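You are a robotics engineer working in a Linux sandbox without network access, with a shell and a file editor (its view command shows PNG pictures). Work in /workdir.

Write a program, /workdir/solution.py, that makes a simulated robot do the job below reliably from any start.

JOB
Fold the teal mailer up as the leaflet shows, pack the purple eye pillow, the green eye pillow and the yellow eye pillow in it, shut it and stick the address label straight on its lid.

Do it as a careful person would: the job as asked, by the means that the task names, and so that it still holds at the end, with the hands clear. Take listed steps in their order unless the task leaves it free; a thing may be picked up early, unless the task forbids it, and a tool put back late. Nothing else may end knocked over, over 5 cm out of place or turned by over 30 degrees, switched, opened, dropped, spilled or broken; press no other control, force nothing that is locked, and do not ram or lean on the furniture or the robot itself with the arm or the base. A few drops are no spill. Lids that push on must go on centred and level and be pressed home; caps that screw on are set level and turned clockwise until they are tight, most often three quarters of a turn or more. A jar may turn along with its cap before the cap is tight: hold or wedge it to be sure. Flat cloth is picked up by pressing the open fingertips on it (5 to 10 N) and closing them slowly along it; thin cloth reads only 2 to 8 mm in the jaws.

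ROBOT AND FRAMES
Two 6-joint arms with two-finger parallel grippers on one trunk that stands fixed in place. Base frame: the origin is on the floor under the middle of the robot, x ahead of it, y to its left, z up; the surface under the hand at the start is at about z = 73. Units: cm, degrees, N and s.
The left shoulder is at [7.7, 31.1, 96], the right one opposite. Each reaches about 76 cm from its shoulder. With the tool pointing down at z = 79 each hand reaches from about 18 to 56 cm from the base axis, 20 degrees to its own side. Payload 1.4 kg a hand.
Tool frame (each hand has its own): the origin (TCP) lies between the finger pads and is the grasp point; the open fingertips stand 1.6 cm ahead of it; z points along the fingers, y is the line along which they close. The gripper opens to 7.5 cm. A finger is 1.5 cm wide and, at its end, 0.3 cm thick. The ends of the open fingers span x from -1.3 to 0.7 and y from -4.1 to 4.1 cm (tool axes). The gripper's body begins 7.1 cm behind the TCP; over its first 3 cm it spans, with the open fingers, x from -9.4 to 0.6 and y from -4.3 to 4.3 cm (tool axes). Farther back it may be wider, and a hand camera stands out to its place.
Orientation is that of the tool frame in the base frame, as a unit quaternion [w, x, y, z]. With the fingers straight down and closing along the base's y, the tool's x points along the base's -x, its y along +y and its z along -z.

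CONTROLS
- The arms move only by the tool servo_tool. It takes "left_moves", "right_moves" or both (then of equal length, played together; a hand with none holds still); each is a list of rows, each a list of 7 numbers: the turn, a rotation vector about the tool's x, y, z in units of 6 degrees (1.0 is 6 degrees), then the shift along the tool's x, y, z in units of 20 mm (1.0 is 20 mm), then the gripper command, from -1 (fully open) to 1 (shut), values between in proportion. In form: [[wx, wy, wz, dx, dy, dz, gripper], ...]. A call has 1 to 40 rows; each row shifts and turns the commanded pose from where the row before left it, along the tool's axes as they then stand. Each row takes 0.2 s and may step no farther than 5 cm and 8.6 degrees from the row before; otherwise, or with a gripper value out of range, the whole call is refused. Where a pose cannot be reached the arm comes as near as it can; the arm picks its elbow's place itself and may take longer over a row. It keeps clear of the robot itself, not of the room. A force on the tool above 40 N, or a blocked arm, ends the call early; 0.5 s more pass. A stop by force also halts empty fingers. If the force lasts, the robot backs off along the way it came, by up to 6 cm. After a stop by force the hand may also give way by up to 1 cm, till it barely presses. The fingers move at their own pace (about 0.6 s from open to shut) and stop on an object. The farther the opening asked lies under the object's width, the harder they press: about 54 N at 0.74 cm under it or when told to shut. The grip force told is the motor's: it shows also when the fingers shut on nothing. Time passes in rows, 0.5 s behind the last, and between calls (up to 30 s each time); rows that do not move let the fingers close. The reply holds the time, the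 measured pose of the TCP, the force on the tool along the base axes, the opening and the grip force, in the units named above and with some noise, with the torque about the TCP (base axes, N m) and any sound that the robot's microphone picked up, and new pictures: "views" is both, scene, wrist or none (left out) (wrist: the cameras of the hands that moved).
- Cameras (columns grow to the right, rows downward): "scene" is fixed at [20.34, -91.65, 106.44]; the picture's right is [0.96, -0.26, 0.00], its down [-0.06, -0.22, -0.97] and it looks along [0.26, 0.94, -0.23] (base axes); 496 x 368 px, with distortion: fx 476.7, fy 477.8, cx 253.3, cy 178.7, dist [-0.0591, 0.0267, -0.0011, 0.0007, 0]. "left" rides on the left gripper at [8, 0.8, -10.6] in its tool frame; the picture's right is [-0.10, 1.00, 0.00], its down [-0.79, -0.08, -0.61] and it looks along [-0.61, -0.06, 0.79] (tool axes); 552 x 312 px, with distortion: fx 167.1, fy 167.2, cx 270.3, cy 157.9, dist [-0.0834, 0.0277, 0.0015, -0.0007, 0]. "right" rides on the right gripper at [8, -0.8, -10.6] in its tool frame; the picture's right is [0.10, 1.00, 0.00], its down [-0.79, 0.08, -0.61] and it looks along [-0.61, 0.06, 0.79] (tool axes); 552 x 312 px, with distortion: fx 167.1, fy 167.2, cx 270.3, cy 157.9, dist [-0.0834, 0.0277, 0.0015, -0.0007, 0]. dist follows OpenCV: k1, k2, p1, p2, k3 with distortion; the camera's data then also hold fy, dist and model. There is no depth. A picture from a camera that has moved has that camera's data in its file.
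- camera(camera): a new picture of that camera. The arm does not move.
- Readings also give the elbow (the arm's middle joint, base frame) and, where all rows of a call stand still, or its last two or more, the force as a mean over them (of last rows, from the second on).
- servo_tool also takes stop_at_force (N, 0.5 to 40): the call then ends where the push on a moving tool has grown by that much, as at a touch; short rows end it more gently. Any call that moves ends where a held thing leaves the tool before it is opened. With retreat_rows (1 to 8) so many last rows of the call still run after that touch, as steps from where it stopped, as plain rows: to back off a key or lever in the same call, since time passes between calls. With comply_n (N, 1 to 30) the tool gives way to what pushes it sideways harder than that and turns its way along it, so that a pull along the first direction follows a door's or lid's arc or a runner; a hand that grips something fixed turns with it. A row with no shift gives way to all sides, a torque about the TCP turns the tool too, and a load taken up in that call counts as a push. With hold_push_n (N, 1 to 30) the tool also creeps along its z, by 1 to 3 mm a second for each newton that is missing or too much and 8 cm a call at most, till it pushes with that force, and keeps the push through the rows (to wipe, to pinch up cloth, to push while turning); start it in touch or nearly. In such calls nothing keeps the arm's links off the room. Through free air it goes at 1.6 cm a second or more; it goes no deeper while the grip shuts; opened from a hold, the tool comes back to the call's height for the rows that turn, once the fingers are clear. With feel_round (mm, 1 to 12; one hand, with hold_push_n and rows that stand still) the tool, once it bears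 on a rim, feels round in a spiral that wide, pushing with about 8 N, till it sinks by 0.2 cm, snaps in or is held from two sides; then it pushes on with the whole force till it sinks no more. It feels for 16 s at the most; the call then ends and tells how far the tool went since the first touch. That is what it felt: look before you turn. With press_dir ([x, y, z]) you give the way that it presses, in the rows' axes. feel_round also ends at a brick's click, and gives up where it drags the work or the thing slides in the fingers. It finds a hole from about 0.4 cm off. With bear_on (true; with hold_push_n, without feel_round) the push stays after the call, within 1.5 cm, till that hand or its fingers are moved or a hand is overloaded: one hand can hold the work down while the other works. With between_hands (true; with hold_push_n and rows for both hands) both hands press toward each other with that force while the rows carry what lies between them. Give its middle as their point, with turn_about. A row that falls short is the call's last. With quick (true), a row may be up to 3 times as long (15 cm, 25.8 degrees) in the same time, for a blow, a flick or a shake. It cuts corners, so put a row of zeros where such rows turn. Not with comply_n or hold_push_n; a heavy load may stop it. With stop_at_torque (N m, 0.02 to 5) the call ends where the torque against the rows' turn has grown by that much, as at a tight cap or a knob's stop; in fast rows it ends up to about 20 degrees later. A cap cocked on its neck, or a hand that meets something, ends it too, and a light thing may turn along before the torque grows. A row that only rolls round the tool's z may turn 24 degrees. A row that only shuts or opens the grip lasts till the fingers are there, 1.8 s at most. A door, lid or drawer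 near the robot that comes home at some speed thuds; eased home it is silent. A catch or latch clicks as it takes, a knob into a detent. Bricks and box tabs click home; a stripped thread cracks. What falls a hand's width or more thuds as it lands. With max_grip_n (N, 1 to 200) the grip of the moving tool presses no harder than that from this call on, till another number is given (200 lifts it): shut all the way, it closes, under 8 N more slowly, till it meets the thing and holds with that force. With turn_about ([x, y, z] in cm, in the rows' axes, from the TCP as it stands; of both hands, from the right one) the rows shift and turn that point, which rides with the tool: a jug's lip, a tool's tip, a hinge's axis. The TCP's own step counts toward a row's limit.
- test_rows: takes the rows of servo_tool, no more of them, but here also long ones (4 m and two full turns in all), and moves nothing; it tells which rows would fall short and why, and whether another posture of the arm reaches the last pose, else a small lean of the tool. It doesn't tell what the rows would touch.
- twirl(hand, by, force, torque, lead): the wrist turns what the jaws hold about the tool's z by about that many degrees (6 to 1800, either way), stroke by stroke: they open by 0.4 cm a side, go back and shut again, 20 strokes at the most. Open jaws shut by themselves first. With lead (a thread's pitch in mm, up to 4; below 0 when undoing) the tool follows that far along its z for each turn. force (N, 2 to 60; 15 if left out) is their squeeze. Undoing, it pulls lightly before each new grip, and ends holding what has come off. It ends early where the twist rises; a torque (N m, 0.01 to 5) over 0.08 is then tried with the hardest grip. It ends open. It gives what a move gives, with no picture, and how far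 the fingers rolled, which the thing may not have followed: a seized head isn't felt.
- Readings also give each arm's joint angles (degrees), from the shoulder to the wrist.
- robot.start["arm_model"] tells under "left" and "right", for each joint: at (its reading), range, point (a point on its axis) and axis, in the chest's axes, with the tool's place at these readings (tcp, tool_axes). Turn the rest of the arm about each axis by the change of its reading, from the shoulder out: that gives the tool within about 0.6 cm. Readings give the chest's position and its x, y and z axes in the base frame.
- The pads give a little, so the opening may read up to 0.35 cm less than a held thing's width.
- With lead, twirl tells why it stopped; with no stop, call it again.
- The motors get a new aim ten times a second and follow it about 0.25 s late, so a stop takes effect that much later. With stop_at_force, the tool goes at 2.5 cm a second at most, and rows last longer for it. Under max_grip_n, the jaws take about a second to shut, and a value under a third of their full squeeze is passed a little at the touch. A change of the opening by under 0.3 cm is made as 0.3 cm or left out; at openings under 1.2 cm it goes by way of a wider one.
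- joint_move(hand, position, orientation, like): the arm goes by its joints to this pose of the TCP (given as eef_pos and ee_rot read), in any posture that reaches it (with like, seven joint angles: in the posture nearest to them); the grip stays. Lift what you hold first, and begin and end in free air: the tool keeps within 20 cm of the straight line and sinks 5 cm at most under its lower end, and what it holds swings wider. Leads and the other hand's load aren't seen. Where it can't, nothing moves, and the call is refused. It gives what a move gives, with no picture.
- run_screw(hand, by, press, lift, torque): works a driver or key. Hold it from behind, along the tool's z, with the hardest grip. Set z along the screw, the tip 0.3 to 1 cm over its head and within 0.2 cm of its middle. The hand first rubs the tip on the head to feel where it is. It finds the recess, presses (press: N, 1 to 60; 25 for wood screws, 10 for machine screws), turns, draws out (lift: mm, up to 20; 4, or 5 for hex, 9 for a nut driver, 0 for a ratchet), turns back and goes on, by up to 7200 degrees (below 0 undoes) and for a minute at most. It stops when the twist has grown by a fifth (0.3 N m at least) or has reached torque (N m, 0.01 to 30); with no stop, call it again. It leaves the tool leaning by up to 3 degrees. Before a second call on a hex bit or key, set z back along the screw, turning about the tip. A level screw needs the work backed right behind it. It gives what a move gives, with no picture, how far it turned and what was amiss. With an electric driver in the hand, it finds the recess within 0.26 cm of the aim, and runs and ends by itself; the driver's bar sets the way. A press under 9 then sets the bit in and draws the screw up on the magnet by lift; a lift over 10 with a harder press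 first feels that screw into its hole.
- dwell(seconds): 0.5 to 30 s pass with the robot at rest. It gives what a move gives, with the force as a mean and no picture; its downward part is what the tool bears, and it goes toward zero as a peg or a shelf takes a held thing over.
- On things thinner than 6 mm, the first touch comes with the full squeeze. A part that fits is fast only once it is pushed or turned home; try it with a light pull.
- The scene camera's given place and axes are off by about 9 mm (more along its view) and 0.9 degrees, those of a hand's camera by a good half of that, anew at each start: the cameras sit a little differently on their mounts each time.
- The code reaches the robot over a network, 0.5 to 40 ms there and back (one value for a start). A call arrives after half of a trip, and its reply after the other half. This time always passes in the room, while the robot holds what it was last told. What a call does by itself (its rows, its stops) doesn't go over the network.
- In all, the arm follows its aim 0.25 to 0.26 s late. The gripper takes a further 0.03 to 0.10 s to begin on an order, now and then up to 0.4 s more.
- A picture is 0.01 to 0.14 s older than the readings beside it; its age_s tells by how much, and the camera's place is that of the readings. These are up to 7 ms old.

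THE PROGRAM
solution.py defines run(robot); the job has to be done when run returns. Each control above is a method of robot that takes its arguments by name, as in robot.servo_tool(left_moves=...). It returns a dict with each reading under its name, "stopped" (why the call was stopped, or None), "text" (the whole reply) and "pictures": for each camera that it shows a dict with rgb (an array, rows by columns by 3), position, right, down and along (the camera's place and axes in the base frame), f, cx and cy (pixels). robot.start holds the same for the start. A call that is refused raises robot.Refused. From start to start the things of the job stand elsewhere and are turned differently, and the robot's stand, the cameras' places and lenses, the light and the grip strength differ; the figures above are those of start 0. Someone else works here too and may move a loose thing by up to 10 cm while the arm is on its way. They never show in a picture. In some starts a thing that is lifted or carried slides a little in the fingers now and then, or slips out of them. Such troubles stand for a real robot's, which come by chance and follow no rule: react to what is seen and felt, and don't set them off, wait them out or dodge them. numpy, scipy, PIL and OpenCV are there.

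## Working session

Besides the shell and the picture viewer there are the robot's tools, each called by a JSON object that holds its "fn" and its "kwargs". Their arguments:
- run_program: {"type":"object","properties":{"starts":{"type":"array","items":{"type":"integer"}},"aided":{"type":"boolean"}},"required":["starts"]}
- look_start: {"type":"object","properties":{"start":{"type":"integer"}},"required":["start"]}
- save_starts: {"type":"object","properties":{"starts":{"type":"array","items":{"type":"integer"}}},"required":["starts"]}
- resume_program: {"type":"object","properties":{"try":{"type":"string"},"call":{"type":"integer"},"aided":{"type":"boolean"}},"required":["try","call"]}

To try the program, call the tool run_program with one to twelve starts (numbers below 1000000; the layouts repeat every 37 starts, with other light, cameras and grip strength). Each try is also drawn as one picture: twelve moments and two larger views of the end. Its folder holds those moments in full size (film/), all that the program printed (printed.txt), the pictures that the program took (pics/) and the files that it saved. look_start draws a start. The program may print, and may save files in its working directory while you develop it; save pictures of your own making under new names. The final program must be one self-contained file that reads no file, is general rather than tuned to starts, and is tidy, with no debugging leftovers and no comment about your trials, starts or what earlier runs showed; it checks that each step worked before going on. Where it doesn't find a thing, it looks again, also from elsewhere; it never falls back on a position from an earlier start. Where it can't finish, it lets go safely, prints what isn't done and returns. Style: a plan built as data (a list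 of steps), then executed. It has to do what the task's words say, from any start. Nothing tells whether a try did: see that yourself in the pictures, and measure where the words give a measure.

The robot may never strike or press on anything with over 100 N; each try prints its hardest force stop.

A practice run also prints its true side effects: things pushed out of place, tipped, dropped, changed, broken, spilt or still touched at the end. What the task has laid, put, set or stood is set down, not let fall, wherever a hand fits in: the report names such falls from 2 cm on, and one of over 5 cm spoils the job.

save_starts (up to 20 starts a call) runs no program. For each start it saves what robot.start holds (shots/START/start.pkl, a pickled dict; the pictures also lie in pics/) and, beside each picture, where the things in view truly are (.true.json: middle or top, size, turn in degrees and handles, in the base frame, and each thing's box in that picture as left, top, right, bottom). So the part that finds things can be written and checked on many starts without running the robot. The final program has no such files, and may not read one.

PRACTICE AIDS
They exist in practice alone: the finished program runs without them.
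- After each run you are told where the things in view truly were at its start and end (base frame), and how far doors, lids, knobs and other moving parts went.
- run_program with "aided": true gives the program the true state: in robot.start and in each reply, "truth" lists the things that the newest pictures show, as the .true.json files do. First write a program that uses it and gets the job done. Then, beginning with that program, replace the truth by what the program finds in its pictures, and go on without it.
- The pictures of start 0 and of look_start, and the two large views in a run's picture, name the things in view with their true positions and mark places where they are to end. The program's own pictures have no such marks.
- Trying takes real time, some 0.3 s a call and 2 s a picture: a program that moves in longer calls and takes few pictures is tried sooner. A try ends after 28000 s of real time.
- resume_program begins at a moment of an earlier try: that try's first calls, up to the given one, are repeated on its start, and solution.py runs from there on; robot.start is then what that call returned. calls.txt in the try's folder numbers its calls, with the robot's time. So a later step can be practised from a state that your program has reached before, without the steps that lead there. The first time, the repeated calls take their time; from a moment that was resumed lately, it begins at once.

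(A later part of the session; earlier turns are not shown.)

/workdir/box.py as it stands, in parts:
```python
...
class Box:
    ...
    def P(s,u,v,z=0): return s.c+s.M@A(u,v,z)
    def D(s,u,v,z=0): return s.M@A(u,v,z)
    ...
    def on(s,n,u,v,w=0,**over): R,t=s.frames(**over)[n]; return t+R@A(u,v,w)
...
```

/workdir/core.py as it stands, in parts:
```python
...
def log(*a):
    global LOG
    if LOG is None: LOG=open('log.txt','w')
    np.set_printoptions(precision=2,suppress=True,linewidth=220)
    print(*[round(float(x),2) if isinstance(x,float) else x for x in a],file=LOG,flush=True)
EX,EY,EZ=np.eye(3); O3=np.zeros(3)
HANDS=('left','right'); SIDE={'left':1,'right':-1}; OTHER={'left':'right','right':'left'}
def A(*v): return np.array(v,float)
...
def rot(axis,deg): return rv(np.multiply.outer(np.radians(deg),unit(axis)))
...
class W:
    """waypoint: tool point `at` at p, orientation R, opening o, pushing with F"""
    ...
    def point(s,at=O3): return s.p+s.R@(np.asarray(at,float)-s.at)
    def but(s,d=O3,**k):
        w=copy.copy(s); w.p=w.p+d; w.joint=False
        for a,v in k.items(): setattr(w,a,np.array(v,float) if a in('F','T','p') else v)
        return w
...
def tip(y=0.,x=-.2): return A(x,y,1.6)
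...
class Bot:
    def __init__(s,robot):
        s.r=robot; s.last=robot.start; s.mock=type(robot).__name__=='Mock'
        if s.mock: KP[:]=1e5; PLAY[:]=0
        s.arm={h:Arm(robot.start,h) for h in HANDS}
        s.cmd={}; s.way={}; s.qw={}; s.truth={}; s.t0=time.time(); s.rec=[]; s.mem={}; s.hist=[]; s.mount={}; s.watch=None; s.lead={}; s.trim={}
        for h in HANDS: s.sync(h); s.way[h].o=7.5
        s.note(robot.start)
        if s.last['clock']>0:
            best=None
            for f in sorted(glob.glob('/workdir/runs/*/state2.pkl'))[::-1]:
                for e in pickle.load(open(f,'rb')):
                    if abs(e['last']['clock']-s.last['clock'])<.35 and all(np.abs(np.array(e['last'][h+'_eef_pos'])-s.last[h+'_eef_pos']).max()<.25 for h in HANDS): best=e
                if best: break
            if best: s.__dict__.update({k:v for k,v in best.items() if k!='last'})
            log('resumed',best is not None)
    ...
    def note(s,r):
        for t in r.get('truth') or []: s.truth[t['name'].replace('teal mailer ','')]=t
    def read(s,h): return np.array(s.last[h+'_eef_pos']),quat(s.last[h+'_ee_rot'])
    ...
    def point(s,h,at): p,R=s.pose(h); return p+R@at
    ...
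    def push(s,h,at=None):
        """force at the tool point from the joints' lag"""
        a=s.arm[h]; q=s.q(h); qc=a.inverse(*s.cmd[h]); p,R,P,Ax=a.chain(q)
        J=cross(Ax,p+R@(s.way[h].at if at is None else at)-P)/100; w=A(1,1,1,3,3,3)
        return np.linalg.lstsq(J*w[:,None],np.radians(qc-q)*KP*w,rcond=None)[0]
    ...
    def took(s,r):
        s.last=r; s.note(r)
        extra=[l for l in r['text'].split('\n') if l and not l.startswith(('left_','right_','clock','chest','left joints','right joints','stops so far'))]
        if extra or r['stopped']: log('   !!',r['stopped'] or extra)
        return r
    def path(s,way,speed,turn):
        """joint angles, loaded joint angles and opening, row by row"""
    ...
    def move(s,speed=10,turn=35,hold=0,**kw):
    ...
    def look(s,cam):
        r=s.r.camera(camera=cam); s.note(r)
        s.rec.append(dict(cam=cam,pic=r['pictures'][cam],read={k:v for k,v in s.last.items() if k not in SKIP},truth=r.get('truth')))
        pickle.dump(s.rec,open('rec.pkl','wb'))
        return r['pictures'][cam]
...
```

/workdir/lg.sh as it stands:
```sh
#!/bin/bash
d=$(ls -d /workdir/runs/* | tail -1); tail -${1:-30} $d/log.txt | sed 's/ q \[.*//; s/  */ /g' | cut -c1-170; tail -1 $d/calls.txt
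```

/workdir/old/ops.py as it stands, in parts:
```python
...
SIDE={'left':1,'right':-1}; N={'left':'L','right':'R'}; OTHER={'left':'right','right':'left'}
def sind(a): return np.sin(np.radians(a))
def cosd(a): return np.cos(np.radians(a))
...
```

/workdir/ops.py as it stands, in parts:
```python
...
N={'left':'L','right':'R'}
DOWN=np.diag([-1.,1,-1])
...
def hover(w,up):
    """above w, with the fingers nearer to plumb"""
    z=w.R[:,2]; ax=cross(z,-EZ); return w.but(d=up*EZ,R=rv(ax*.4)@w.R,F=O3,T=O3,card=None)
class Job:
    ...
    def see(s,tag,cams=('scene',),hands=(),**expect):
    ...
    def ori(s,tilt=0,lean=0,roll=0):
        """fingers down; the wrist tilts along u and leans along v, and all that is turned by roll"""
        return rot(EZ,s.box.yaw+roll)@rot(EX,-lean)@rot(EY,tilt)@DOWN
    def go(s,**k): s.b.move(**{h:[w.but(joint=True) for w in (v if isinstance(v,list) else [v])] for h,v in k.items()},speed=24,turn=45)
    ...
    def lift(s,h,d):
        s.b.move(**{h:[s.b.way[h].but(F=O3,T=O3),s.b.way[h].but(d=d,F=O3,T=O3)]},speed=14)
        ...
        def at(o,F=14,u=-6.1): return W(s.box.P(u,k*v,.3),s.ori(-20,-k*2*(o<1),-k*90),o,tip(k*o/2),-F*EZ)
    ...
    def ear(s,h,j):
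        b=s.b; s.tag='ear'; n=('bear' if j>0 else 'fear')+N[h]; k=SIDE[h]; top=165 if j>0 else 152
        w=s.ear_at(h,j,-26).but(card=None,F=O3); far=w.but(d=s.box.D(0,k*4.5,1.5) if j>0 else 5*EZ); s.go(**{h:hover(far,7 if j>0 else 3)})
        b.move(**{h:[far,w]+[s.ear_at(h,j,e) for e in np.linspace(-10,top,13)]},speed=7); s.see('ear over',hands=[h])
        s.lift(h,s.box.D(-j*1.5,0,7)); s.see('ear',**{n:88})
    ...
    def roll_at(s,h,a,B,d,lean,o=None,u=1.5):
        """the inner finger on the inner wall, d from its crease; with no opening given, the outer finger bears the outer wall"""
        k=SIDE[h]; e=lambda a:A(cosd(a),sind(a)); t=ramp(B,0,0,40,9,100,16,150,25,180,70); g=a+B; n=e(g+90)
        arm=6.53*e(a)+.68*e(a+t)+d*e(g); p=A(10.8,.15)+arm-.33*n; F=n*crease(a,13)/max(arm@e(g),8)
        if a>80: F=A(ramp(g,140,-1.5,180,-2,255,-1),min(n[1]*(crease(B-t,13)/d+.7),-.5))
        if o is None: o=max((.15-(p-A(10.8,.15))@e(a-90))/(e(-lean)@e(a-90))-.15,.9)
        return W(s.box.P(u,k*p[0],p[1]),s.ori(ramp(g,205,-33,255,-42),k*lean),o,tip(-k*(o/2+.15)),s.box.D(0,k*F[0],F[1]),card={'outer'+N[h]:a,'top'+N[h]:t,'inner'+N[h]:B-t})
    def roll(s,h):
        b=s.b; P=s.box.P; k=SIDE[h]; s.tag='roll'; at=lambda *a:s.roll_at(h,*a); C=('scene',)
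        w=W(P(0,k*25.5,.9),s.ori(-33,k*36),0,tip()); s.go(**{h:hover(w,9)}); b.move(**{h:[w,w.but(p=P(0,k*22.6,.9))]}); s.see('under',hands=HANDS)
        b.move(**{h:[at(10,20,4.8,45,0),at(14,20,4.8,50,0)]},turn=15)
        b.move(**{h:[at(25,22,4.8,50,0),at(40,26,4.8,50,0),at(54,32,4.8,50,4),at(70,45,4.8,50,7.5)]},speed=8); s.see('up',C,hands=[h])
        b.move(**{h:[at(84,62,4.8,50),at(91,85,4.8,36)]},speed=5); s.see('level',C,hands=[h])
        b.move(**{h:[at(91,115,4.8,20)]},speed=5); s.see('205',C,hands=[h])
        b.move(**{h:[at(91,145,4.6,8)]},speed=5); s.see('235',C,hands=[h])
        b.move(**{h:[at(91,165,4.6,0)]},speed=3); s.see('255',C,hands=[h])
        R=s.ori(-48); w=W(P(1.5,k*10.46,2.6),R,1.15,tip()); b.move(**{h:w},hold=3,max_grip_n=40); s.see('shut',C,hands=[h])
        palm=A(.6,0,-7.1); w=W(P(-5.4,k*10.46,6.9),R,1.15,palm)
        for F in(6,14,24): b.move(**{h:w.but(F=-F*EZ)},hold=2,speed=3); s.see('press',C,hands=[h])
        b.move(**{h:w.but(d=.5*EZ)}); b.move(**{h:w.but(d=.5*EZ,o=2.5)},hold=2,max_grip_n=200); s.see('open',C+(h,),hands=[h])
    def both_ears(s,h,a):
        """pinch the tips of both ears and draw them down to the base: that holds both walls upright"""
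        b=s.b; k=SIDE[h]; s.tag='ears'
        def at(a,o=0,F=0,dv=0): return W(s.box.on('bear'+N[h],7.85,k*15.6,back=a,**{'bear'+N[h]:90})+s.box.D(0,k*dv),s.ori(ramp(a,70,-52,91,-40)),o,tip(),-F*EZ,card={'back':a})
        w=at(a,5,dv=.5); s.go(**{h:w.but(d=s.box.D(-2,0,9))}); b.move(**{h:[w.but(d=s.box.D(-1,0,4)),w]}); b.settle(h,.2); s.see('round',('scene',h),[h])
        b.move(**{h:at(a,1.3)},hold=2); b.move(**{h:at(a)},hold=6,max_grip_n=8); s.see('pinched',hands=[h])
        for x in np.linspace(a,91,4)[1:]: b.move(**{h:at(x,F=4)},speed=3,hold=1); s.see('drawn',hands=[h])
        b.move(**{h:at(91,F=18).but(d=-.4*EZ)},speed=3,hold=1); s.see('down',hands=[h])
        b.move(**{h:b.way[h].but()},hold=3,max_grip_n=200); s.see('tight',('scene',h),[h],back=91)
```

View /workdir/v/a.png

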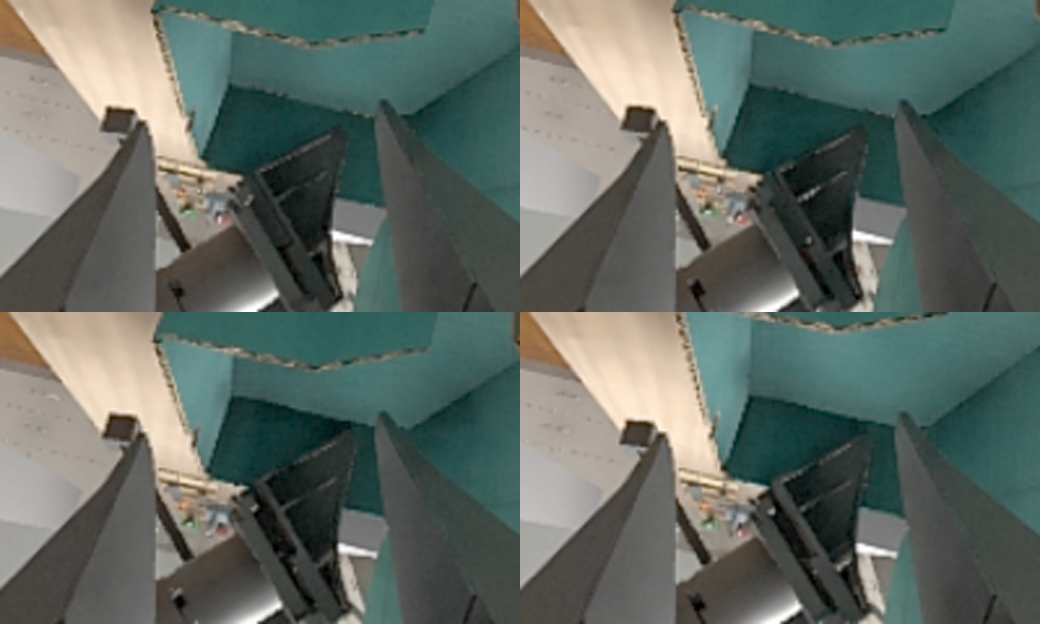

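```bash
cd /workdir; python3 - <<'E'
s=open('core.py').read()
s=s.replace("        s.last=r; s.note(r)\n        extra","        s.last=r; s.note(r); s.clicks=getattr(s,'clicks',0)+r['text'].count('click')\n        extra")
open('core.py','w').write(s)
s=open('ops.py').read()
old=s[s.index("    def roll(s,h)"):s.index("    def both_ears")]
new='''    def tipped(s,h,a):
        """the holding hand's pose with the far side of the box raised by a degrees"""
        w=s.b.way[h]; k=SIDE[h]; c=s.box.P(0,k*10.8); r=rot(s.box.D(-k,0),a); return w.but(p=c+r@(w.p-c),R=r@w.R,F=-3*EZ)
    def roll(s,h,scoop=False):
        b=s.b; P=s.box.P; k=SIDE[h]; s.tag='roll'; at=lambda *a:s.roll_at(h,*a); C=('scene',); g=OTHER[h]; held=b.way[g]
        w=W(P(0,k*25.7,.8),s.ori(-33,k*(50 if scoop else 36)),0,tip()); s.go(**{h:hover(w,9)})
        if scoop: b.move(**{g:[held.but(F=-3*EZ),s.tipped(g,7)]},turn=15)
        b.move(**{h:[w,w.but(p=P(0,k*22.6,.8))]}); s.see('under',hands=HANDS)
        b.move(**{g:[held.but(F=-3*EZ),held],h:[at(10,12,4.8,48,0),at(14,14,4.8,50,0)]},turn=15)
        b.move(**{h:[at(25,19,4.8,50,0),at(40,24,4.8,50,0),at(54,31,4.8,50,4),at(70,45,4.8,50,7.5)]},speed=8); s.see('up',C,hands=[h])
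        b.move(**{h:[at(84,62,4.8,50),at(91,85,4.8,36)]},speed=5); s.see('level',C,hands=[h])
        b.move(**{h:[at(91,115,4.8,20)]},speed=5); s.see('205',C,hands=[h])
        b.move(**{h:[at(91,145,4.6,8)]},speed=5); s.see('235',C,hands=[h])
        b.move(**{h:[at(91,165,4.6,0)]},speed=3); s.see('255',C,hands=[h])
        s.latch(h)
    def latch(s,h):
        b=s.b; P=s.box.P; k=SIDE[h]; C=('scene',); n=b.clicks; w=W(P(-4.3,k*10.46,8),s.ori(-47),0,A(.6,0,-7.1))
        b.move(**{h:w},hold=4,max_grip_n=30); s.see('shut',C,hands=[h]); w=w.but(d=-.8*EZ,F=-20*EZ)
        for i in range(3):
            if b.clicks>n or s.mock: break
            b.move(**{h:[w.but(o=b.way[h].o)]},hold=1); b.move(**{h:w.but(o=1.3)},hold=2); s.see('eased',C,hands=[h])
            if b.clicks==n: b.move(**{h:w},hold=4); s.see('shut',C,hands=[h])
        b.move(**{h:w.but(d=.8*EZ,o=b.way[h].o,F=O3)}); b.move(**{h:w.but(d=.8*EZ,o=2.5,F=O3)},hold=2,max_grip_n=200); s.see('open',C,hands=[h])
    def hold_wall(s,h):
        b=s.b; w=W(s.box.P(1.5,SIDE[h]*10.46,1.0),s.ori(-38),2.5,tip()); b.move(**{h:[w.but(d=1*EZ),w]}); b.move(**{h:w.but(o=0,F=-8*EZ)},hold=3,max_grip_n=200); s.see('held',hands=[h])
'''
s=s.replace(old,new)
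open('ops.py','w').write(s)
E
cat > solution.py <<'E'
import sys; sys.path.insert(0,'/workdir')
from ops import *
def run(robot):
    s=Job(robot); b=s.b
    s.hold_wall('right'); s.lift('left',A(-3,4,8)); s.go(left=W(A(38,24,88),DOWN,0)); s.ear('left',1); s.roll('left',True)
E
python3 mock.py 30 061_start30 240
```

```text
roll left [39. 29. 74.] {} pillow1:finger=-0.3
dry run: 19 calls 34 s
```

```bash
cd /workdir; sed -i "s/s.go(left=W(A(38,24,88),DOWN,0));/s.go(left=W(A(38,24,88),DOWN,0)); b.move(right=b.way['right'].but(F=-1*EZ)); s.shift('right',40.5,-1); b.move(right=b.way['right'].but(F=-12*EZ));/" solution.py; python3 mock.py 30 061_start30 240
```

```text
dry run: 22 calls 38 s
```

{"fn": "resume_program", "kwargs": {"try": "061_start30", "call": 240, "aided": true}}

```text
start 30: the program ran to its end; ended at 391 s after 49 calls; force stops 0; side effects: order box right side is still touched; order box right inner is still touched; order box right roll is still touched; order box left side is still touched; order box left inner is still touched; picture: runs/062_start30/film.png
truly, at the start (base frame, cm): teal mailer middle [36.7, -0.6, 73.1], turned -88.0 degrees; eye pillow middle [27.8, 32.5, 73.9], turned 168.0 degrees; teal mailer inside top [37.1, -0.6, 73.3], turned -88.0 degrees; eye pillow middle [40.8, 34.3, 73.9], turned -74.0 degrees; eye pillow middle [60.6, 27.5, 73.9], turned 162.0 degrees; address label middle [46.6, -32.0, 80.5], turned -115.0 degrees; foam insert middle [36.7, 53.5, 75.3], turned -89.0 degrees; teal mailer front wall middle [26.8, -1.0, 73.1], turned to 0.0 degrees (shut 90.0, open 0.0); teal mailer right front ear middle [27.5, -14.5, 73.1], turned to -0.0 degrees (shut 90.0, open 0.0); gift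 tray middle [36.7, 72.0, 75.1], turned -90.0 degrees; teal mailer right outer wall middle [37.3, -14.7, 73.1], turned to 0.0 degrees (shut 90.0, open 0.0); teal mailer left front ear middle [26.3, 12.4, 73.1], turned to -0.0 degrees (shut 90.0, open 0.0); teal mailer right wall top middle [37.4, -18.3, 73.1], turned to 0.0 degrees (shut 90.0, open 0.0); teal mailer left outer wall middle [36.1, 13.5, 73.1], turned to 0.0 degrees (shut 90.0, open 0.0); teal mailer back wall middle [46.6, -0.2, 73.1], turned to -0.0 degrees (shut 90.0, open 0.0); teal mailer right inner wall middle [37.6, -21.8, 73.1], turned to 0.0 degrees (shut 90.0, open 0.0)
truly, at the end (base frame, cm): teal mailer middle [42.3, -4.0, 73.1], turned -96.0 degrees; eye pillow middle [27.8, 32.5, 73.9], turned 168.0 degrees; teal mailer inside top [42.7, -4.1, 73.3], turned -96.0 degrees; eye pillow middle [40.8, 34.3, 73.9], turned -74.0 degrees; address label middle [46.6, -32.0, 80.5], turned -115.0 degrees; teal mailer right outer wall middle [41.2, -14.8, 76.4], turned to 90.4 degrees (shut 90.0, open 0.0); teal mailer right inner wall middle [41.2, -14.2, 76.4], turned to 89.6 degrees (shut 90.0, open 0.0); teal mailer right front ear middle [37.4, -14.1, 76.5], turned to 90.0 degrees (shut 90.0, open 0.0); teal mailer right wall top middle [41.2, -14.4, 79.6], turned to 91.0 degrees (shut 90.0, open 0.0); teal mailer left outer wall middle [43.3, 6.7, 76.4], turned to 91.3 degrees (shut 90.0, open 0.0); teal mailer left back ear middle [47.3, 5.3, 76.5], turned to 103.9 degrees (shut 90.0, open 0.0); teal mailer left wall top middle [43.3, 6.5, 80.0], turned to 14.8 degrees (shut 90.0, open 0.0); teal mailer left front ear middle [39.2, 5.7, 76.5], turned to 111.7 degrees (shut 90.0, open 0.0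); teal mailer left inner wall middle [43.2, 5.7, 83.4], turned to -2.8 degrees (shut 90.0, open 0.0); teal mailer back wall middle [49.2, -4.7, 76.4], turned to 84.9 degrees (shut 90.0, open 0.0); teal mailer front wall middle [35.4, -3.4, 76.4], turned to 86.1 degrees (shut 90.0, open 0.0)
truly, parts that move: teal mailer front wall turns from 90 (shut) to 0 (open) degrees: 0 at the start, 0 to 86.1 on the way, 86.1 at the end; teal mailer right front ear turns from 90 (shut) to 0 (open) degrees: -0 at the start, -0 to 90 on the way, 90 at the end; teal mailer right outer wall turns from 90 (shut) to 0 (open) degrees: 0 at the start, 0 to 90.4 on the way, 90.4 at the end; teal mailer left front ear turns from 90 (shut) to 0 (open) degrees: -0 at the start, -0 to 127.7 on the way, 111.7 at the end; teal mailer right wall top turns from 90 (shut) to 0 (open) degrees: 0 at the start, 0 to 91 on the way, 91 at the end; teal mailer left outer wall turns from 90 (shut) to 0 (open) degrees: 0 at the start, -0.8 to 91.9 on the way, 91.3 at the end; teal mailer back wall turns from 90 (shut) to 0 (open) degrees: -0 at the start, -0 to 89.1 on the way, 84.9 at the end; teal mailer right inner wall turns from 90 (shut) to 0 (open) degrees: 0 at the start, 0 to 107.7 on the way, 89.6 at the end
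```

```bash
cd /workdir; ./lg.sh 49 | sed 's/llwg=16//; s/rlwg=-.//; s/r[fbiow][ewt]=..//g'
```

```text
resumed True
[held] t=339.4 n=1 [40.9, 3.6, 73.1] -89.0 0 bw=88 fw=86 lbe=77 lfe=87      
 right err [-0.34 0.12 -0.21] [ 0.9 1. -0.1] push [ 1.5 -0. -9.5] o 0.87 56.4
[moved] t=346.1 n=2 [40.4, -0.7, 73.2] -89.0 0 bw=88 fw=86 lfe=87      
 right err [ 0.01 0.49 -0.06] [1.2 0.5 0.4] push [-1.3 -1.2 1.6] o 0.85 56.0
[ear over] t=356.1 n=3 [40.4, -0.7, 73.3] -89.0 1 bw=88 fw=86 lbe=170 lfe=87     
 left err [ 0.73 -0.24 0.65] [-1.1 -1.4 0.5] push [ 1.8 -0.8 -1.3] o 0.0 39.1
[ear] t=357.4 n=4 [40.4, -0.7, 73.3] -89.0 1 bw=88 fw=86 lbe=87 lfe=87      
[under] t=363.2 n=5 [40.3, -0.9, 74.5] -89.0 7 bw=88 fw=86 lbe=86 lfe=87     
 left err [-0.01 -0.07 0.06] [-0.1 0.3 0. ] push [ 0.4 -0.8 -1.2] o 0.0 38.9
 right err [-0.06 0.4 -0.07] [1.4 0.6 0.5] push [-1.6 -1.4 0.2] o 0.85 55.9
[up] t=367.5 n=6 [41.0, -1.6, 73.3] -92.0 1 bw=88 lbe=88 lfe=88 liw=-6 llwg=22 low=76 lwt=-5    
 left err [ 1.11 1.7 -0.69] [ 2.3 -0.2 4.1] push [ 1.5 -8.6 -2.3] o 7.47 0.0
[level] t=369.9 n=7 [42.0, -3.3, 73.1] -96.0 0 bw=86 lbe=107 lfe=106 liw=-3 llwg=91 low=91 lwt=7    
 left err [2.13 2.77 0.26] [ 2.9 -1.9 5.4] push [ 4.3 -14.3 -10.1] o 6.16 0.0
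[205] t=371.2 n=8 [42.7, -4.2, 73.1] -99.0 0 bw=86 lbe=117 lfe=125 liw=-1 llwg=107 low=92 lwt=9    
 left err [1.92 2.96 1.87] [ 3.4 -2.8 3.4] push [ 10.5 -17.5 -21.6] o 4.97 0.0
[235] t=372.4 n=9 [42.9, -4.5, 73.1] -100.0 0 bw=85 lbe=117 lfe=128 liw=5 llwg=136 low=92 lwt=15    
 left err [2.04 1.88 3.7 ] [ 2.6 -4.3 2.4] push [ 15.1 -14.6 -25.3] o 3.17 0.1
[255] t=373.4 n=10 [43.0, -4.6, 73.1] -100.0 0 bw=85 lbe=114 lfe=124 liw=7 llwg=148 low=92 lwt=23    
 left err [2.88 0.69 4.68] [ 0.7 -7.4 3. ] push [ 12.5 -9.9 -20.1] o 1.89 0.0
[shut] t=375.2 n=11 [43.0, -4.5, 73.1] -100.0 0 bw=85 lbe=100 lfe=104 liw=12 llwg=155 low=91 lwt=29    
 left err [2.16 0.04 2.29] [-1.1 -6.5 3.3] push [-0.1 -3.6 -8.2] o 0.0 0.1
[eased] t=378.2 n=12 [42.9, -4.4, 73.1] -100.0 0 bw=85 lbe=106 lfe=114 liw=-1 llwg=156 low=92 lwt=41    
 left err [1.76 1.51 1.14] [ 1.5 -4.6 5.1] push [ -1.1 -6. -25.4] o 1.22 0.0
[shut] t=380.0 n=13 [42.9, -4.4, 73.1] -100.0 0 bw=85 fw=86 lbe=106 lfe=115 liw=8 llwg=159 low=91    
 left err [1.49 1.69 0.33] [ 1.8 -3.2 4.8] push [ -4.4 -4.5 -20.4] o 0.0 0.1
[eased] t=382.2 n=14 [42.9, -4.4, 73.1] -100.0 0 bw=85 lbe=110 lfe=123 liw=3 0 low=92 lwt=44    
 left err [1.5 2.22 0.42] [ 3.6 -3.3 5.4] push [ -3.3 -6.4 -22.5] o 1.2 0.1
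[shut] t=384.0 n=15 [42.9, -4.4, 73.1] -99.0 0 bw=85 fw=86 lbe=112 lfe=125 liw=-7 low=92 lwt=44    
 left err [ 1.29 2.63 -0.08] [ 3.6 -2. 5.6] push [ -4.7 -6.6 -20.3] o 0.0 43.2
[eased] t=386.3 n=16 [42.8, -4.3, 73.1] -99.0 0 bw=85 fw=86 lbe=108 lfe=119 liw=-3 low=92 lwt=39    
 left err [ 0.73 2.92 -0.72] [ 4.2 -0.6 5.4] push [ -4.9 -6.3 -18.5] o 1.31 0.1
[shut] t=388.2 n=17 [42.6, -4.2, 73.1] -98.0 0 bw=85 fw=86 lbe=109 lfe=120 liw=-3 low=92 lwt=15    
 left err [ 0.04 3.69 -1.48] [6.9 2.1 5.1] push [ -5.3 -7. -16.7] o 0.0 43.0
[open] t=391.1 n=18 [42.3, -4.0, 73.1] -96.0 0 bw=85 fw=86 lbe=104 lfe=112 liw=-3 low=91 lwt=15    
 left err [-0.16 3.81 -1.48] [8.6 2. 4.6] push [-4.3 -8.5 4.8] o 2.42 0.0
289 391.1 s camera
```

```bash
cd /workdir; awk '$2>356 && $2<360' runs/062_start30/calls.txt; cat >> ops.py <<'E'
    def wing_back(s,h):
        """the wing that was raised for the finger is pushed flat again, out of the side wall's way"""
        b=s.b; k=SIDE[h]; n='wing'+N[h]; s.tag='wing'
        def at(a): return W(s.box.on(n,20,k*13.7,.6,**{n:a}),s.ori(-40,k*25),0,tip(x=-.9),card={n:a})
        w=at(48).but(card=None); s.go(**{h:w.but(d=s.box.D(-2,k*2,2))}); b.move(**{h:[w,at(10),at(-10),at(-27)]},speed=6); s.see('wing over',hands=[h]); b.move(**{h:[at(0),w.but(d=s.box.D(-1,k*2))]}); s.see('wing',**{n:0})
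E
cat > solution.py <<'E'
import sys; sys.path.insert(0,'/workdir')
from ops import *
def run(robot):
    s=Job(robot); b=s.b
    s.wing_back('left'); s.roll('left',True)
E
python3 mock.py 30 062_start30 252
```

```text
251 356.1 s servo_tool
252 356.1 s camera
253 357.4 s servo_tool
254 357.5 s camera
255 359.2 s servo_tool
dry run: 15 calls 23 s
```

{"fn": "resume_program", "kwargs": {"try": "062_start30", "call": 254, "aided": true}}

```text
start 30: the program ran to its end; ended at 394 s after 40 calls; force stops 0; side effects: order box right side is still touched; order box right inner is still touched; order box left inner is still touched; order box right roll is still touched; picture: runs/063_start30/film.png
truly, at the start (base frame, cm): teal mailer middle [36.7, -0.6, 73.1], turned -88.0 degrees; eye pillow middle [27.8, 32.5, 73.9], turned 168.0 degrees; teal mailer inside top [37.1, -0.6, 73.3], turned -88.0 degrees; eye pillow middle [40.8, 34.3, 73.9], turned -74.0 degrees; eye pillow middle [60.6, 27.5, 73.9], turned 162.0 degrees; address label middle [46.6, -32.0, 80.5], turned -115.0 degrees; foam insert middle [36.7, 53.5, 75.3], turned -89.0 degrees; teal mailer front wall middle [26.8, -1.0, 73.1], turned to 0.0 degrees (shut 90.0, open 0.0); teal mailer right front ear middle [27.5, -14.5, 73.1], turned to -0.0 degrees (shut 90.0, open 0.0); gift tray middle [36.7, 72.0, 75.1], turned -90.0 degrees; teal mailer right outer wall middle [37.3, -14.7, 73.1], turned to 0.0 degrees (shut 90.0, open 0.0); teal mailer left front ear middle [26.3, 12.4, 73.1], turned to -0.0 degrees (shut 90.0, open 0.0); teal mailer right wall top middle [37.4, -18.3, 73.1], turned to 0.0 degrees (shut 90.0, open 0.0); teal mailer left outer wall middle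 [36.1, 13.5, 73.1], turned to 0.0 degrees (shut 90.0, open 0.0); teal mailer back wall middle [46.6, -0.2, 73.1], turned to -0.0 degrees (shut 90.0, open 0.0); teal mailer right inner wall middle [37.6, -21.8, 73.1], turned to 0.0 degrees (shut 90.0, open 0.0)
truly, at the end (base frame, cm): teal mailer middle [41.2, -1.5, 73.1], turned -92.0 degrees; eye pillow middle [27.8, 32.5, 73.9], turned 168.0 degrees; teal mailer inside top [41.6, -1.5, 73.3], turned -92.0 degrees; eye pillow middle [40.8, 34.3, 73.9], turned -74.0 degrees; address label middle [46.6, -32.0, 80.5], turned -115.0 degrees; teal mailer left inner wall middle [41.5, 7.7, 76.7], turned to 72.4 degrees (shut 90.0, open 0.0); teal mailer left outer wall middle [41.6, 9.4, 76.4], turned to 88.9 degrees (shut 90.0, open 0.0); teal mailer right outer wall middle [40.7, -12.3, 76.4], turned to 89.7 degrees (shut 90.0, open 0.0); teal mailer right inner wall middle [40.7, -11.7, 76.5], turned to 92.3 degrees (shut 90.0, open 0.0); teal mailer left wall top middle [41.6, 9.1, 79.7], turned to 88.8 degrees (shut 90.0, open 0.0); teal mailer left back ear middle [45.4, 8.9, 76.4], turned to 89.5 degrees (shut 90.0, open 0.0); teal mailer left front ear middle [37.7, 9.2, 76.5], turned to 89.5 degrees (shut 90.0, open 0.0); teal mailer right front ear middle [36.9, -11.8, 76.5], turned to 89.6 degrees (shut 90.0, open 0.0); teal mailer right wall top middle [40.7, -12.0, 79.7], turned to 88.2 degrees (shut 90.0, open 0.0); teal mailer left lid wing middle [48.6, 10.3, 86.3], turned to 8.1 degrees (shut 90.0, open 0.0); teal mailer back wall middle [47.9, -1.7, 76.4], turned to 87.9 degrees (shut 90.0, open 0.0)
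truly, parts that move: teal mailer front wall turns from 90 (shut) to 0 (open) degrees: 0 at the start, 0 to 86.2 on the way, 86.2 at the end; teal mailer right front ear turns from 90 (shut) to 0 (open) degrees: -0 at the start, -0 to 89.9 on the way, 89.6 at the end; teal mailer right outer wall turns from 90 (shut) to 0 (open) degrees: 0 at the start, 0 to 90.3 on the way, 89.7 at the end; teal mailer left front ear turns from 90 (shut) to 0 (open) degrees: -0 at the start, -0 to 90 on the way, 89.5 at the end; teal mailer right wall top turns from 90 (shut) to 0 (open) degrees: 0 at the start, 0 to 88.3 on the way, 88.2 at the end; teal mailer left outer wall turns from 90 (shut) to 0 (open) degrees: 0 at the start, -0.1 to 90.4 on the way, 88.9 at the end; teal mailer back wall turns from 90 (shut) to 0 (open) degrees: -0 at the start, -0 to 87.9 on the way, 87.9 at the end; teal mailer right inner wall turns from 90 (shut) to 0 (open) degrees: 0 at the start, 0 to 92.6 on the way, 92.3 at the end
```

```bash
cd /workdir; ./lg.sh 49 | sed 's/rlwg=-.//; s/r[fbiow][ewt]=..//g'
```

```text
resumed True
[wing over] t=360.9 n=1 [40.3, -0.7, 73.2] -89.0 0 bw=88 fw=86 lbe=86 lfe=87 llwg=-2 l=-4     
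 left err [-0.68 -0.13 -0.62] [-0. 1.9 -0.8] push [ 1.2 0.2 -0. ] o 0.0 39.5
[wing] t=362.3 n=2 [40.3, -0.7, 73.2] -89.0 0 bw=88 fw=86 lbe=86 lfe=87 llwg=8     
[under] t=367.6 n=3 [40.3, -0.8, 74.4] -89.0 7 bw=88 fw=86 lbe=86 lfe=87     
 left err [-0.21 -0.12 -0.07] [-0.1 0.5 -0.1] push [ 0.6 -0.7 -0.9] o 0.0 38.8
 right err [-0.06 0.43 -0.05] [1. 0.6 0.5] push [-1.5 -1.4 0. ] o 0.85 56.0
[up] t=371.9 n=4 [40.6, -1.1, 73.3] -89.0 1 bw=88 lbe=89 lfe=88 liw=6 llwg=8 low=81 lwt=7    
 left err [-0.27 0. -0.27] [ 0.2 0.4 -0.1] push [ 0.9 -2.1 -1.1] o 7.5 0.1
[level] t=374.0 n=5 [40.6, -1.1, 73.2] -89.0 0 bw=88 fw=86 lbe=90 lfe=90 liw=10 llwg=8 low=90    
 left err [-0.31 0.03 -0.41] [ 0.7 0.8 -0.1] push [-0.5 -1. -1.2] o 6.19 0.0
[205] t=375.2 n=6 [40.6, -1.1, 73.1] -89.0 0 bw=88 lbe=90 lfe=90 liw=13 llwg=8 low=90 lwt=99    
 left err [-0.35 -0.08 -0.16] [ 0.2 0.7 -0.7] push [ 1.5 -2.6 -4.8] o 5.08 0.7
[235] t=376.2 n=7 [40.6, -1.1, 73.1] -90.0 0 bw=88 lbe=90 lfe=90 liw=46 llwg=8 low=90 lwt=99    
 left err [-0.23 -0.14 0.1 ] [ 0.2 0.3 -0.6] push [ 2.6 -2.3 -5.7] o 3.15 1.8
[255] t=377.7 n=8 [40.7, -1.2, 73.1] -90.0 0 fw=86 lbe=90 lfe=90 liw=60 llwg=8 low=90 lwt=99    
 left err [-0.1 -0.35 0.68] [-1. 0. -0.1] push [ 5.8 -2.8 -8.6] o 2.16 11.6
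[shut] t=379.4 n=9 [41.1, -1.4, 73.1] -92.0 0 bw=88 fw=86 lbe=90 lfe=90 liw=64 llwg=8 low=89    
 left err [-0.44 -0.37 0.81] [-1.2 0.6 -1.6] push [ 9.3 -1.9 -12.6] o 2.02 27.2
[eased] t=382.3 n=10 [41.1, -1.4, 73.1] -92.0 0 bw=88 fw=86 lbe=90 lfe=90 liw=67 llwg=8 low=90    
 left err [-0.9 -0.33 0.69] [-0.1 0.5 -1.5] push [ 11.9 -2.3 -35.1] o 2.02 27.0
[shut] t=383.8 n=11 [41.1, -1.4, 73.1] -92.0 0 bw=88 fw=86 lbe=90 lfe=90 liw=67 llwg=8 low=90    
 left err [-0.9 -0.35 0.68] [-0. 0.4 -1.4] push [ 11.8 -2.2 -34.9] o 2.0 26.6
[eased] t=385.9 n=12 [41.1, -1.4, 73.1] -92.0 0 bw=88 fw=86 lbe=90 lfe=90 liw=68 llwg=8 low=90    
 left err [-0.89 -0.35 0.67] [-0. 0.4 -1.4] push [ 11.6 -2.1 -34.7] o 2.0 25.6
[shut] t=387.4 n=13 [41.1, -1.4, 73.1] -92.0 0 bw=88 fw=86 lbe=90 lfe=90 liw=69 llwg=8 low=90    
 left err [-0.88 -0.35 0.67] [-0. 0.4 -1.4] push [ 11.6 -2.1 -34.6] o 1.98 26.3
[eased] t=389.4 n=14 [41.1, -1.4, 73.1] -92.0 0 bw=88 fw=86 lbe=90 lfe=90 liw=70 llwg=8 low=90    
 left err [-0.87 -0.34 0.67] [-0. 0.3 -1.4] push [ 11.5 -2.1 -34.6] o 1.98 26.3
[shut] t=391.0 n=15 [41.1, -1.4, 73.1] -92.0 0 bw=88 fw=86 lbe=90 lfe=90 liw=71 llwg=8 low=90    
 left err [-0.86 -0.34 0.67] [-0. 0.3 -1.4] push [ 11.4 -2.1 -34.5] o 1.96 25.7
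[open] t=394.4 n=16 [41.2, -1.5, 73.1] -92.0 0 bw=88 fw=86 lbe=90 lfe=90 liw=72 llwg=8 low=89    
 left err [-0.03 -0.45 0.5 ] [-1.3 -0.4 -0.9] push [ 2.3 1.1 -2.7] o 2.53 0.6
294 394.4 s camera
```

```bash
cd /workdir; awk '$2>375 && $2<377' runs/063_start30/calls.txt; python3 - <<'E'
s=open('ops.py').read()
s=s.replace("""        b.move(**{h:[at(91,165,4.6,0)]},speed=3); s.see('255',C,hands=[h])\n""","")
old=s[s.index("    def latch(s,h)"):s.index("        for i in range(3):\n            if b.clicks")]
new='''    def latch(s,h):
        b=s.b; P=s.box.P; k=SIDE[h]; C=('scene',); n=b.clicks; at=lambda o,z:W(P(1.9,k*11,z),s.ori(-44),o,tip(k*o/2))
        b.move(**{h:[at(2.6,3.2),at(1.7,3.5),at(0,3.8).but(p=P(1.9,k*10.5,3.8))]},hold=4,max_grip_n=35,speed=2); s.see('shut',C,hands=[h])
        w=W(P(-4.3,k*10.46,7.2),s.ori(-47),1.3,A(.6,0,-7.1)); b.move(**{h:[b.way[h].but(o=1.3)]},hold=1); b.move(**{h:w},speed=4); s.see('eased',C,hands=[h]); w=w.but(o=0,F=-20*EZ)
'''
s=s.replace(old,new).replace("at(10),at(-10),at(-27)]","at(10),at(-15),at(-45)]")
open('ops.py','w').write(s)
E
cat > solution.py <<'E'
import sys; sys.path.insert(0,'/workdir')
from ops import *
def run(robot):
    s=Job(robot); b=s.b
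    s.latch('left')
E
```

```text
269 375.2 s servo_tool
270 375.2 s camera
271 376.2 s servo_tool
272 376.2 s camera
```

{"fn": "resume_program", "kwargs": {"try": "063_start30", "call": 272, "aided": true}}

```text
start 30: the program crashed; ended at 376 s after 0 calls; force stops 0; side effects: order box right side is still touched; order box right inner is still touched; order box left side is still touched; order box left inner is still touched; order box right roll is still touched; picture: runs/064_start30/film.png
truly, at the start (base frame, cm): teal mailer middle [36.7, -0.6, 73.1], turned -88.0 degrees; eye pillow middle [27.8, 32.5, 73.9], turned 168.0 degrees; teal mailer inside top [37.1, -0.6, 73.3], turned -88.0 degrees; eye pillow middle [40.8, 34.3, 73.9], turned -74.0 degrees; eye pillow middle [60.6, 27.5, 73.9], turned 162.0 degrees; address label middle [46.6, -32.0, 80.5], turned -115.0 degrees; foam insert middle [36.7, 53.5, 75.3], turned -89.0 degrees; teal mailer front wall middle [26.8, -1.0, 73.1], turned to 0.0 degrees (shut 90.0, open 0.0); teal mailer right front ear middle [27.5, -14.5, 73.1], turned to -0.0 degrees (shut 90.0, open 0.0); gift tray middle [36.7, 72.0, 75.1], turned -90.0 degrees; teal mailer right outer wall middle [37.3, -14.7, 73.1], turned to 0.0 degrees (shut 90.0, open 0.0); teal mailer left front ear middle [26.3, 12.4, 73.1], turned to -0.0 degrees (shut 90.0, open 0.0); teal mailer right wall top middle [37.4, -18.3, 73.1], turned to 0.0 degrees (shut 90.0, open 0.0); teal mailer left outer wall middle [36.1, 13.5, 73.1], turned to 0.0 degrees (shut 90.0, open 0.0); teal mailer back wall middle [46.6, -0.2, 73.1], turned to -0.0 degrees (shut 90.0, open 0.0); teal mailer right inner wall middle [37.6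, -21.8, 73.1], turned to 0.0 degrees (shut 90.0, open 0.0)
truly, at the end (base frame, cm): teal mailer middle [40.6, -1.1, 73.1], turned -90.0 degrees; eye pillow middle [27.8, 32.5, 73.9], turned 168.0 degrees; teal mailer inside top [41.0, -1.1, 73.3], turned -90.0 degrees; eye pillow middle [40.8, 34.3, 73.9], turned -74.0 degrees; eye pillow middle [61.1, 22.6, 73.9], turned 163.0 degrees; address label middle [46.6, -32.0, 80.5], turned -115.0 degrees; teal mailer right outer wall middle [40.7, -12.0, 76.4], turned to 89.6 degrees (shut 90.0, open 0.0); teal mailer right inner wall middle [40.7, -11.3, 76.5], turned to 92.4 degrees (shut 90.0, open 0.0); teal mailer left inner wall middle [40.5, 7.2, 76.9], turned to 45.9 degrees (shut 90.0, open 0.0); teal mailer left outer wall middle [40.5, 9.7, 76.4], turned to 90.4 degrees (shut 90.0, open 0.0); teal mailer left wall top middle [40.5, 9.3, 79.6], turned to 99.4 degrees (shut 90.0, open 0.0); teal mailer left back ear middle [44.2, 9.4, 76.4], turned to 90.0 degrees (shut 90.0, open 0.0); teal mailer left front ear middle [36.6, 9.3, 76.5], turned to 90.0 degrees (shut 90.0, open 0.0); teal mailer right front ear middle [36.8, -11.7, 76.5], turned to 89.6 degrees (shut 90.0, open 0.0); teal mailer right wall top middle [40.7, -11.6, 79.7], turned to 88.1 degrees (shut 90.0, open 0.0); teal mailer left lid wing middle [47.4, 11.1, 86.3], turned to 8.1 degrees (shut 90.0, open 0.0)
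truly, parts that move: teal mailer front wall turns from 90 (shut) to 0 (open) degrees: 0 at the start, 0 to 86.1 on the way, 86.1 at the end; teal mailer right front ear turns from 90 (shut) to 0 (open) degrees: -0 at the start, -0 to 89.9 on the way, 89.6 at the end; teal mailer right outer wall turns from 90 (shut) to 0 (open) degrees: 0 at the start, 0 to 90.3 on the way, 89.6 at the end; teal mailer left front ear turns from 90 (shut) to 0 (open) degrees: -0 at the start, -0 to 90 on the way, 90 at the end; teal mailer right wall top turns from 90 (shut) to 0 (open) degrees: 0 at the start, 0 to 88.3 on the way, 88.1 at the end; teal mailer left outer wall turns from 90 (shut) to 0 (open) degrees: 0 at the start, -0.1 to 90.4 on the way, 90.4 at the end; teal mailer back wall turns from 90 (shut) to 0 (open) degrees: -0 at the start, -0 to 87.8 on the way, 87.8 at the end; teal mailer right inner wall turns from 90 (shut) to 0 (open) degrees: 0 at the start, 0 to 92.6 on the way, 92.4 at the end
Traceback (most recent call last):
  File "solution.py", line 5, in run
    s.latch('left')
    ~~~~~~~^^^^^^^^
  File "/workdir/ops.py", line 185, in latch
    b=s.b; P=s.box.P; k=SIDE[h]; C=('scene',); n=b.clicks; at=lambda o,z:W(P(1.9,k*11,z),s.ori(-44),o,tip(k*o/2))
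                                                 ^^^^^^^^
AttributeError: 'Bot' object has no attribute 'clicks'
```

```bash
cd /workdir; ./lg.sh 49 | sed 's/rlwg=-.//; s/r[fbiow][ewt]=..//g'
```

```text
resumed True
272 376.2 s camera
```

```bash
cd /workdir; sed -i 's/s.cmd={}; s.way={};/s.clicks=0; s.cmd={}; s.way={};/' core.py; python3 mock.py 30 063_start30 272
```

```text
dry run: 5 calls 6 s
```

{"fn": "resume_program", "kwargs": {"try": "063_start30", "call": 272, "aided": true}}

```text
start 30: the program ran to its end; ended at 397 s after 23 calls; force stops 0; side effects: order box right side is still touched; order box right inner is still touched; order box right roll is still touched; picture: runs/065_start30/film.png
truly, at the start (base frame, cm): teal mailer middle [36.7, -0.6, 73.1], turned -88.0 degrees; eye pillow middle [27.8, 32.5, 73.9], turned 168.0 degrees; teal mailer inside top [37.1, -0.6, 73.3], turned -88.0 degrees; eye pillow middle [40.8, 34.3, 73.9], turned -74.0 degrees; eye pillow middle [60.6, 27.5, 73.9], turned 162.0 degrees; address label middle [46.6, -32.0, 80.5], turned -115.0 degrees; foam insert middle [36.7, 53.5, 75.3], turned -89.0 degrees; teal mailer front wall middle [26.8, -1.0, 73.1], turned to 0.0 degrees (shut 90.0, open 0.0); teal mailer right front ear middle [27.5, -14.5, 73.1], turned to -0.0 degrees (shut 90.0, open 0.0); gift tray middle [36.7, 72.0, 75.1], turned -90.0 degrees; teal mailer right outer wall middle [37.3, -14.7, 73.1], turned to 0.0 degrees (shut 90.0, open 0.0); teal mailer left front ear middle [26.3, 12.4, 73.1], turned to -0.0 degrees (shut 90.0, open 0.0); teal mailer right wall top middle [37.4, -18.3, 73.1], turned to 0.0 degrees (shut 90.0, open 0.0); teal mailer left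 outer wall middle [36.1, 13.5, 73.1], turned to 0.0 degrees (shut 90.0, open 0.0); teal mailer back wall middle [46.6, -0.2, 73.1], turned to -0.0 degrees (shut 90.0, open 0.0); teal mailer right inner wall middle [37.6, -21.8, 73.1], turned to 0.0 degrees (shut 90.0, open 0.0)
truly, at the end (base frame, cm): teal mailer middle [41.1, -1.6, 73.1], turned -92.0 degrees; eye pillow middle [27.8, 32.5, 73.9], turned 168.0 degrees; eye pillow middle [40.8, 34.3, 73.9], turned -74.0 degrees; eye pillow middle [61.1, 22.6, 73.9], turned 163.0 degrees; address label middle [46.6, -32.0, 80.5], turned -115.0 degrees; teal mailer left outer wall middle [41.5, 9.3, 76.4], turned to 89.7 degrees (shut 90.0, open 0.0); teal mailer left inner wall middle [41.5, 8.4, 76.7], turned to 106.8 degrees (shut 90.0, open 0.0); teal mailer right outer wall middle [40.7, -12.4, 76.4], turned to 90.1 degrees (shut 90.0, open 0.0); teal mailer right inner wall middle [40.7, -11.8, 76.5], turned to 92.2 degrees (shut 90.0, open 0.0); teal mailer left wall top middle [41.5, 8.9, 79.8], turned to 69.6 degrees (shut 90.0, open 0.0); teal mailer left front ear middle [37.6, 9.1, 76.5], turned to 89.6 degrees (shut 90.0, open 0.0); teal mailer right front ear middle [36.9, -11.9, 76.5], turned to 89.7 degrees (shut 90.0, open 0.0); teal mailer right wall top middle [40.7, -12.0, 79.7], turned to 88.3 degrees (shut 90.0, open 0.0); teal mailer left lid wing middle [48.6, 10.3, 86.3], turned to 8.2 degrees (shut 90.0, open 0.0); teal mailer back wall middle [47.9, -1.8, 76.4], turned to 87.3 degrees (shut 90.0, open 0.0); teal mailer front wall middle [34.3, -1.3, 76.4], turned to 86.2 degrees (shut 90.0, open 0.0)
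truly, parts that move: teal mailer front wall turns from 90 (shut) to 0 (open) degrees: 0 at the start, 0 to 86.2 on the way, 86.2 at the end; teal mailer right front ear turns from 90 (shut) to 0 (open) degrees: -0 at the start, -0 to 89.9 on the way, 89.7 at the end; teal mailer right outer wall turns from 90 (shut) to 0 (open) degrees: 0 at the start, 0 to 90.3 on the way, 90.1 at the end; teal mailer left front ear turns from 90 (shut) to 0 (open) degrees: -0 at the start, -0 to 90 on the way, 89.6 at the end; teal mailer right wall top turns from 90 (shut) to 0 (open) degrees: 0 at the start, 0 to 88.3 on the way, 88.3 at the end; teal mailer left outer wall turns from 90 (shut) to 0 (open) degrees: 0 at the start, 0 to 90.4 on the way, 89.7 at the end; teal mailer back wall turns from 90 (shut) to 0 (open) degrees: -0 at the start, -0 to 87.9 on the way, 87.3 at the end; teal mailer right inner wall turns from 90 (shut) to 0 (open) degrees: 0 at the start, 0 to 92.4 on the way, 92.2 at the end
```

```bash
cd /workdir; ./lg.sh 49 | sed 's/rlwg=-.//; s/r[fbiow][ewt]=..//g'
```

```text
resumed True
[shut] t=378.8 n=1 [40.6, -1.2, 73.2] -90.0 0 bw=88 fw=86 lfe=90 liw=83 llwg=8 low=89 lwt=84    
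 left err [-0.33 -0.43 -0.14] [-1.6 0.8 0.1] push [-0.2 1.2 1.2] o 1.68 29.6
[eased] t=380.8 n=2 [41.2, -1.5, 73.1] -93.0 0 bw=88 fw=86 lfe=90 liw=94 llwg=8 low=90 lwt=75    
 left err [-0.07 -0.5 1.33] [-0.5 -1.3 -1.1] push [ 9.6 -3.5 -15.4] o 1.54 20.5
[eased] t=383.6 n=3 [41.2, -1.6, 73.1] -93.0 0 bw=88 fw=86 lfe=90 liw=96 llwg=8 low=90 lwt=75    
 left err [-0.59 -0.37 0.46] [ 0.3 -1. -1.4] push [ 7.7 -1.6 -30. ] o 1.52 19.0
[shut] t=385.1 n=4 [41.2, -1.6, 73.1] -93.0 0 bw=88 fw=86 lfe=90 liw=97 llwg=8 low=90 lwt=74    
 left err [-0.57 -0.35 0.46] [ 0.3 -1. -1.4] push [ 7.6 -1.6 -30. ] o 1.45 30.0
[eased] t=388.1 n=5 [41.2, -1.6, 73.1] -93.0 0 bw=88 fw=86 lfe=90 liw=102 llwg=8 low=90 lwt=72    
 left err [-0.34 -0.38 -0.19] [ 0.1 -1.2 -1.2] push [ 1.1 1.3 -20.5] o 1.4 11.2
[shut] t=390.0 n=6 [41.2, -1.6, 73.1] -93.0 0 bw=87 fw=86 lfe=90 liw=108 llwg=8 low=90 lwt=72    
 left err [-0.33 -0.29 -0.21] [ 0.9 -1.1 -1. ] push [ 0.9 1.2 -20.3] o 0.87 32.3
[eased] t=392.1 n=7 [41.3, -1.6, 73.1] -93.0 0 bw=87 fw=86 lfe=90 liw=109 llwg=8 low=90 lwt=70    
 left err [-0.33 -0.29 -0.21] [ 0.5 -0.5 -1.4] push [ 0.8 1.1 -20.2] o 1.27 0.0
[shut] t=393.8 n=8 [41.3, -1.6, 73.1] -93.0 0 bw=87 fw=86 lfe=90 liw=109 llwg=8 low=90 lwt=71    
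 left err [-0.31 -0.18 -0.21] [ 0.5 -0.4 -1.8] push [ 0.8 0.7 -20.5] o 0.87 36.4
[open] t=396.7 n=9 [41.1, -1.6, 73.1] -92.0 0 bw=87 fw=86 lfe=90 liw=107 llwg=8 low=90 lwt=70    
 left err [-0.18 -0.01 -0.24] [ 0.6 0.4 -0.7] push [-2. 1.3 3.8] o 2.46 0.0
295 396.7 s camera
```

```bash
cd /workdir; cat > solution.py <<'E'
import sys; sys.path.insert(0,'/workdir')
from ops import *
def run(robot):
    s=Job(robot); b=s.b; h='left'; k=1; P=s.box.P
    def show(tag):
        if s.mock: return
        b.look('scene'); t=b.truth; a=[t['left '+n]['now'] for n in('outer wall','wall top','inner wall')]; c=np.cumsum(a); w=b.way[h]
        log(tag,a,'tip v',10.8+6.53*cosd(c[0])+.68*cosd(c[1])+6.61*cosd(c[2]),'z',6.53*sind(c[0])+.68*sind(c[1])+6.61*sind(c[2])-.15,'err',b.point(h,w.at)-w.p,'push',b.push(h).round(),b.last[h+'_opening'],b.last[h+'_grip_force'])
    w=W(P(-4.3,k*10.46,7.0),s.ori(-47),1.7,A(.6,0,-7.1)); b.move(left=w,hold=1); show('on')
    for F in(15,28): b.move(left=w.but(F=-F*EZ),hold=3); show(F)
    w=w.but(F=-15*EZ,o=0); b.move(left=w.but(o=1.7))
    for g in(4,6,8,11,15,20,50):
        if b.clicks: break
        b.move(left=w,hold=6,max_grip_n=g); show(('grip',g))
    if not b.clicks:
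        b.move(left=w.but(F=-30*EZ),hold=3); show('30'); b.move(left=w.but(F=-30*EZ,o=1.3),hold=5); show('eased')
    b.move(left=w.but(F=O3,o=2,d=.8*EZ),hold=5); show('off')
E
python3 mock.py 30 065_start30 295
```

```text
dry run: 14 calls 26 s
```

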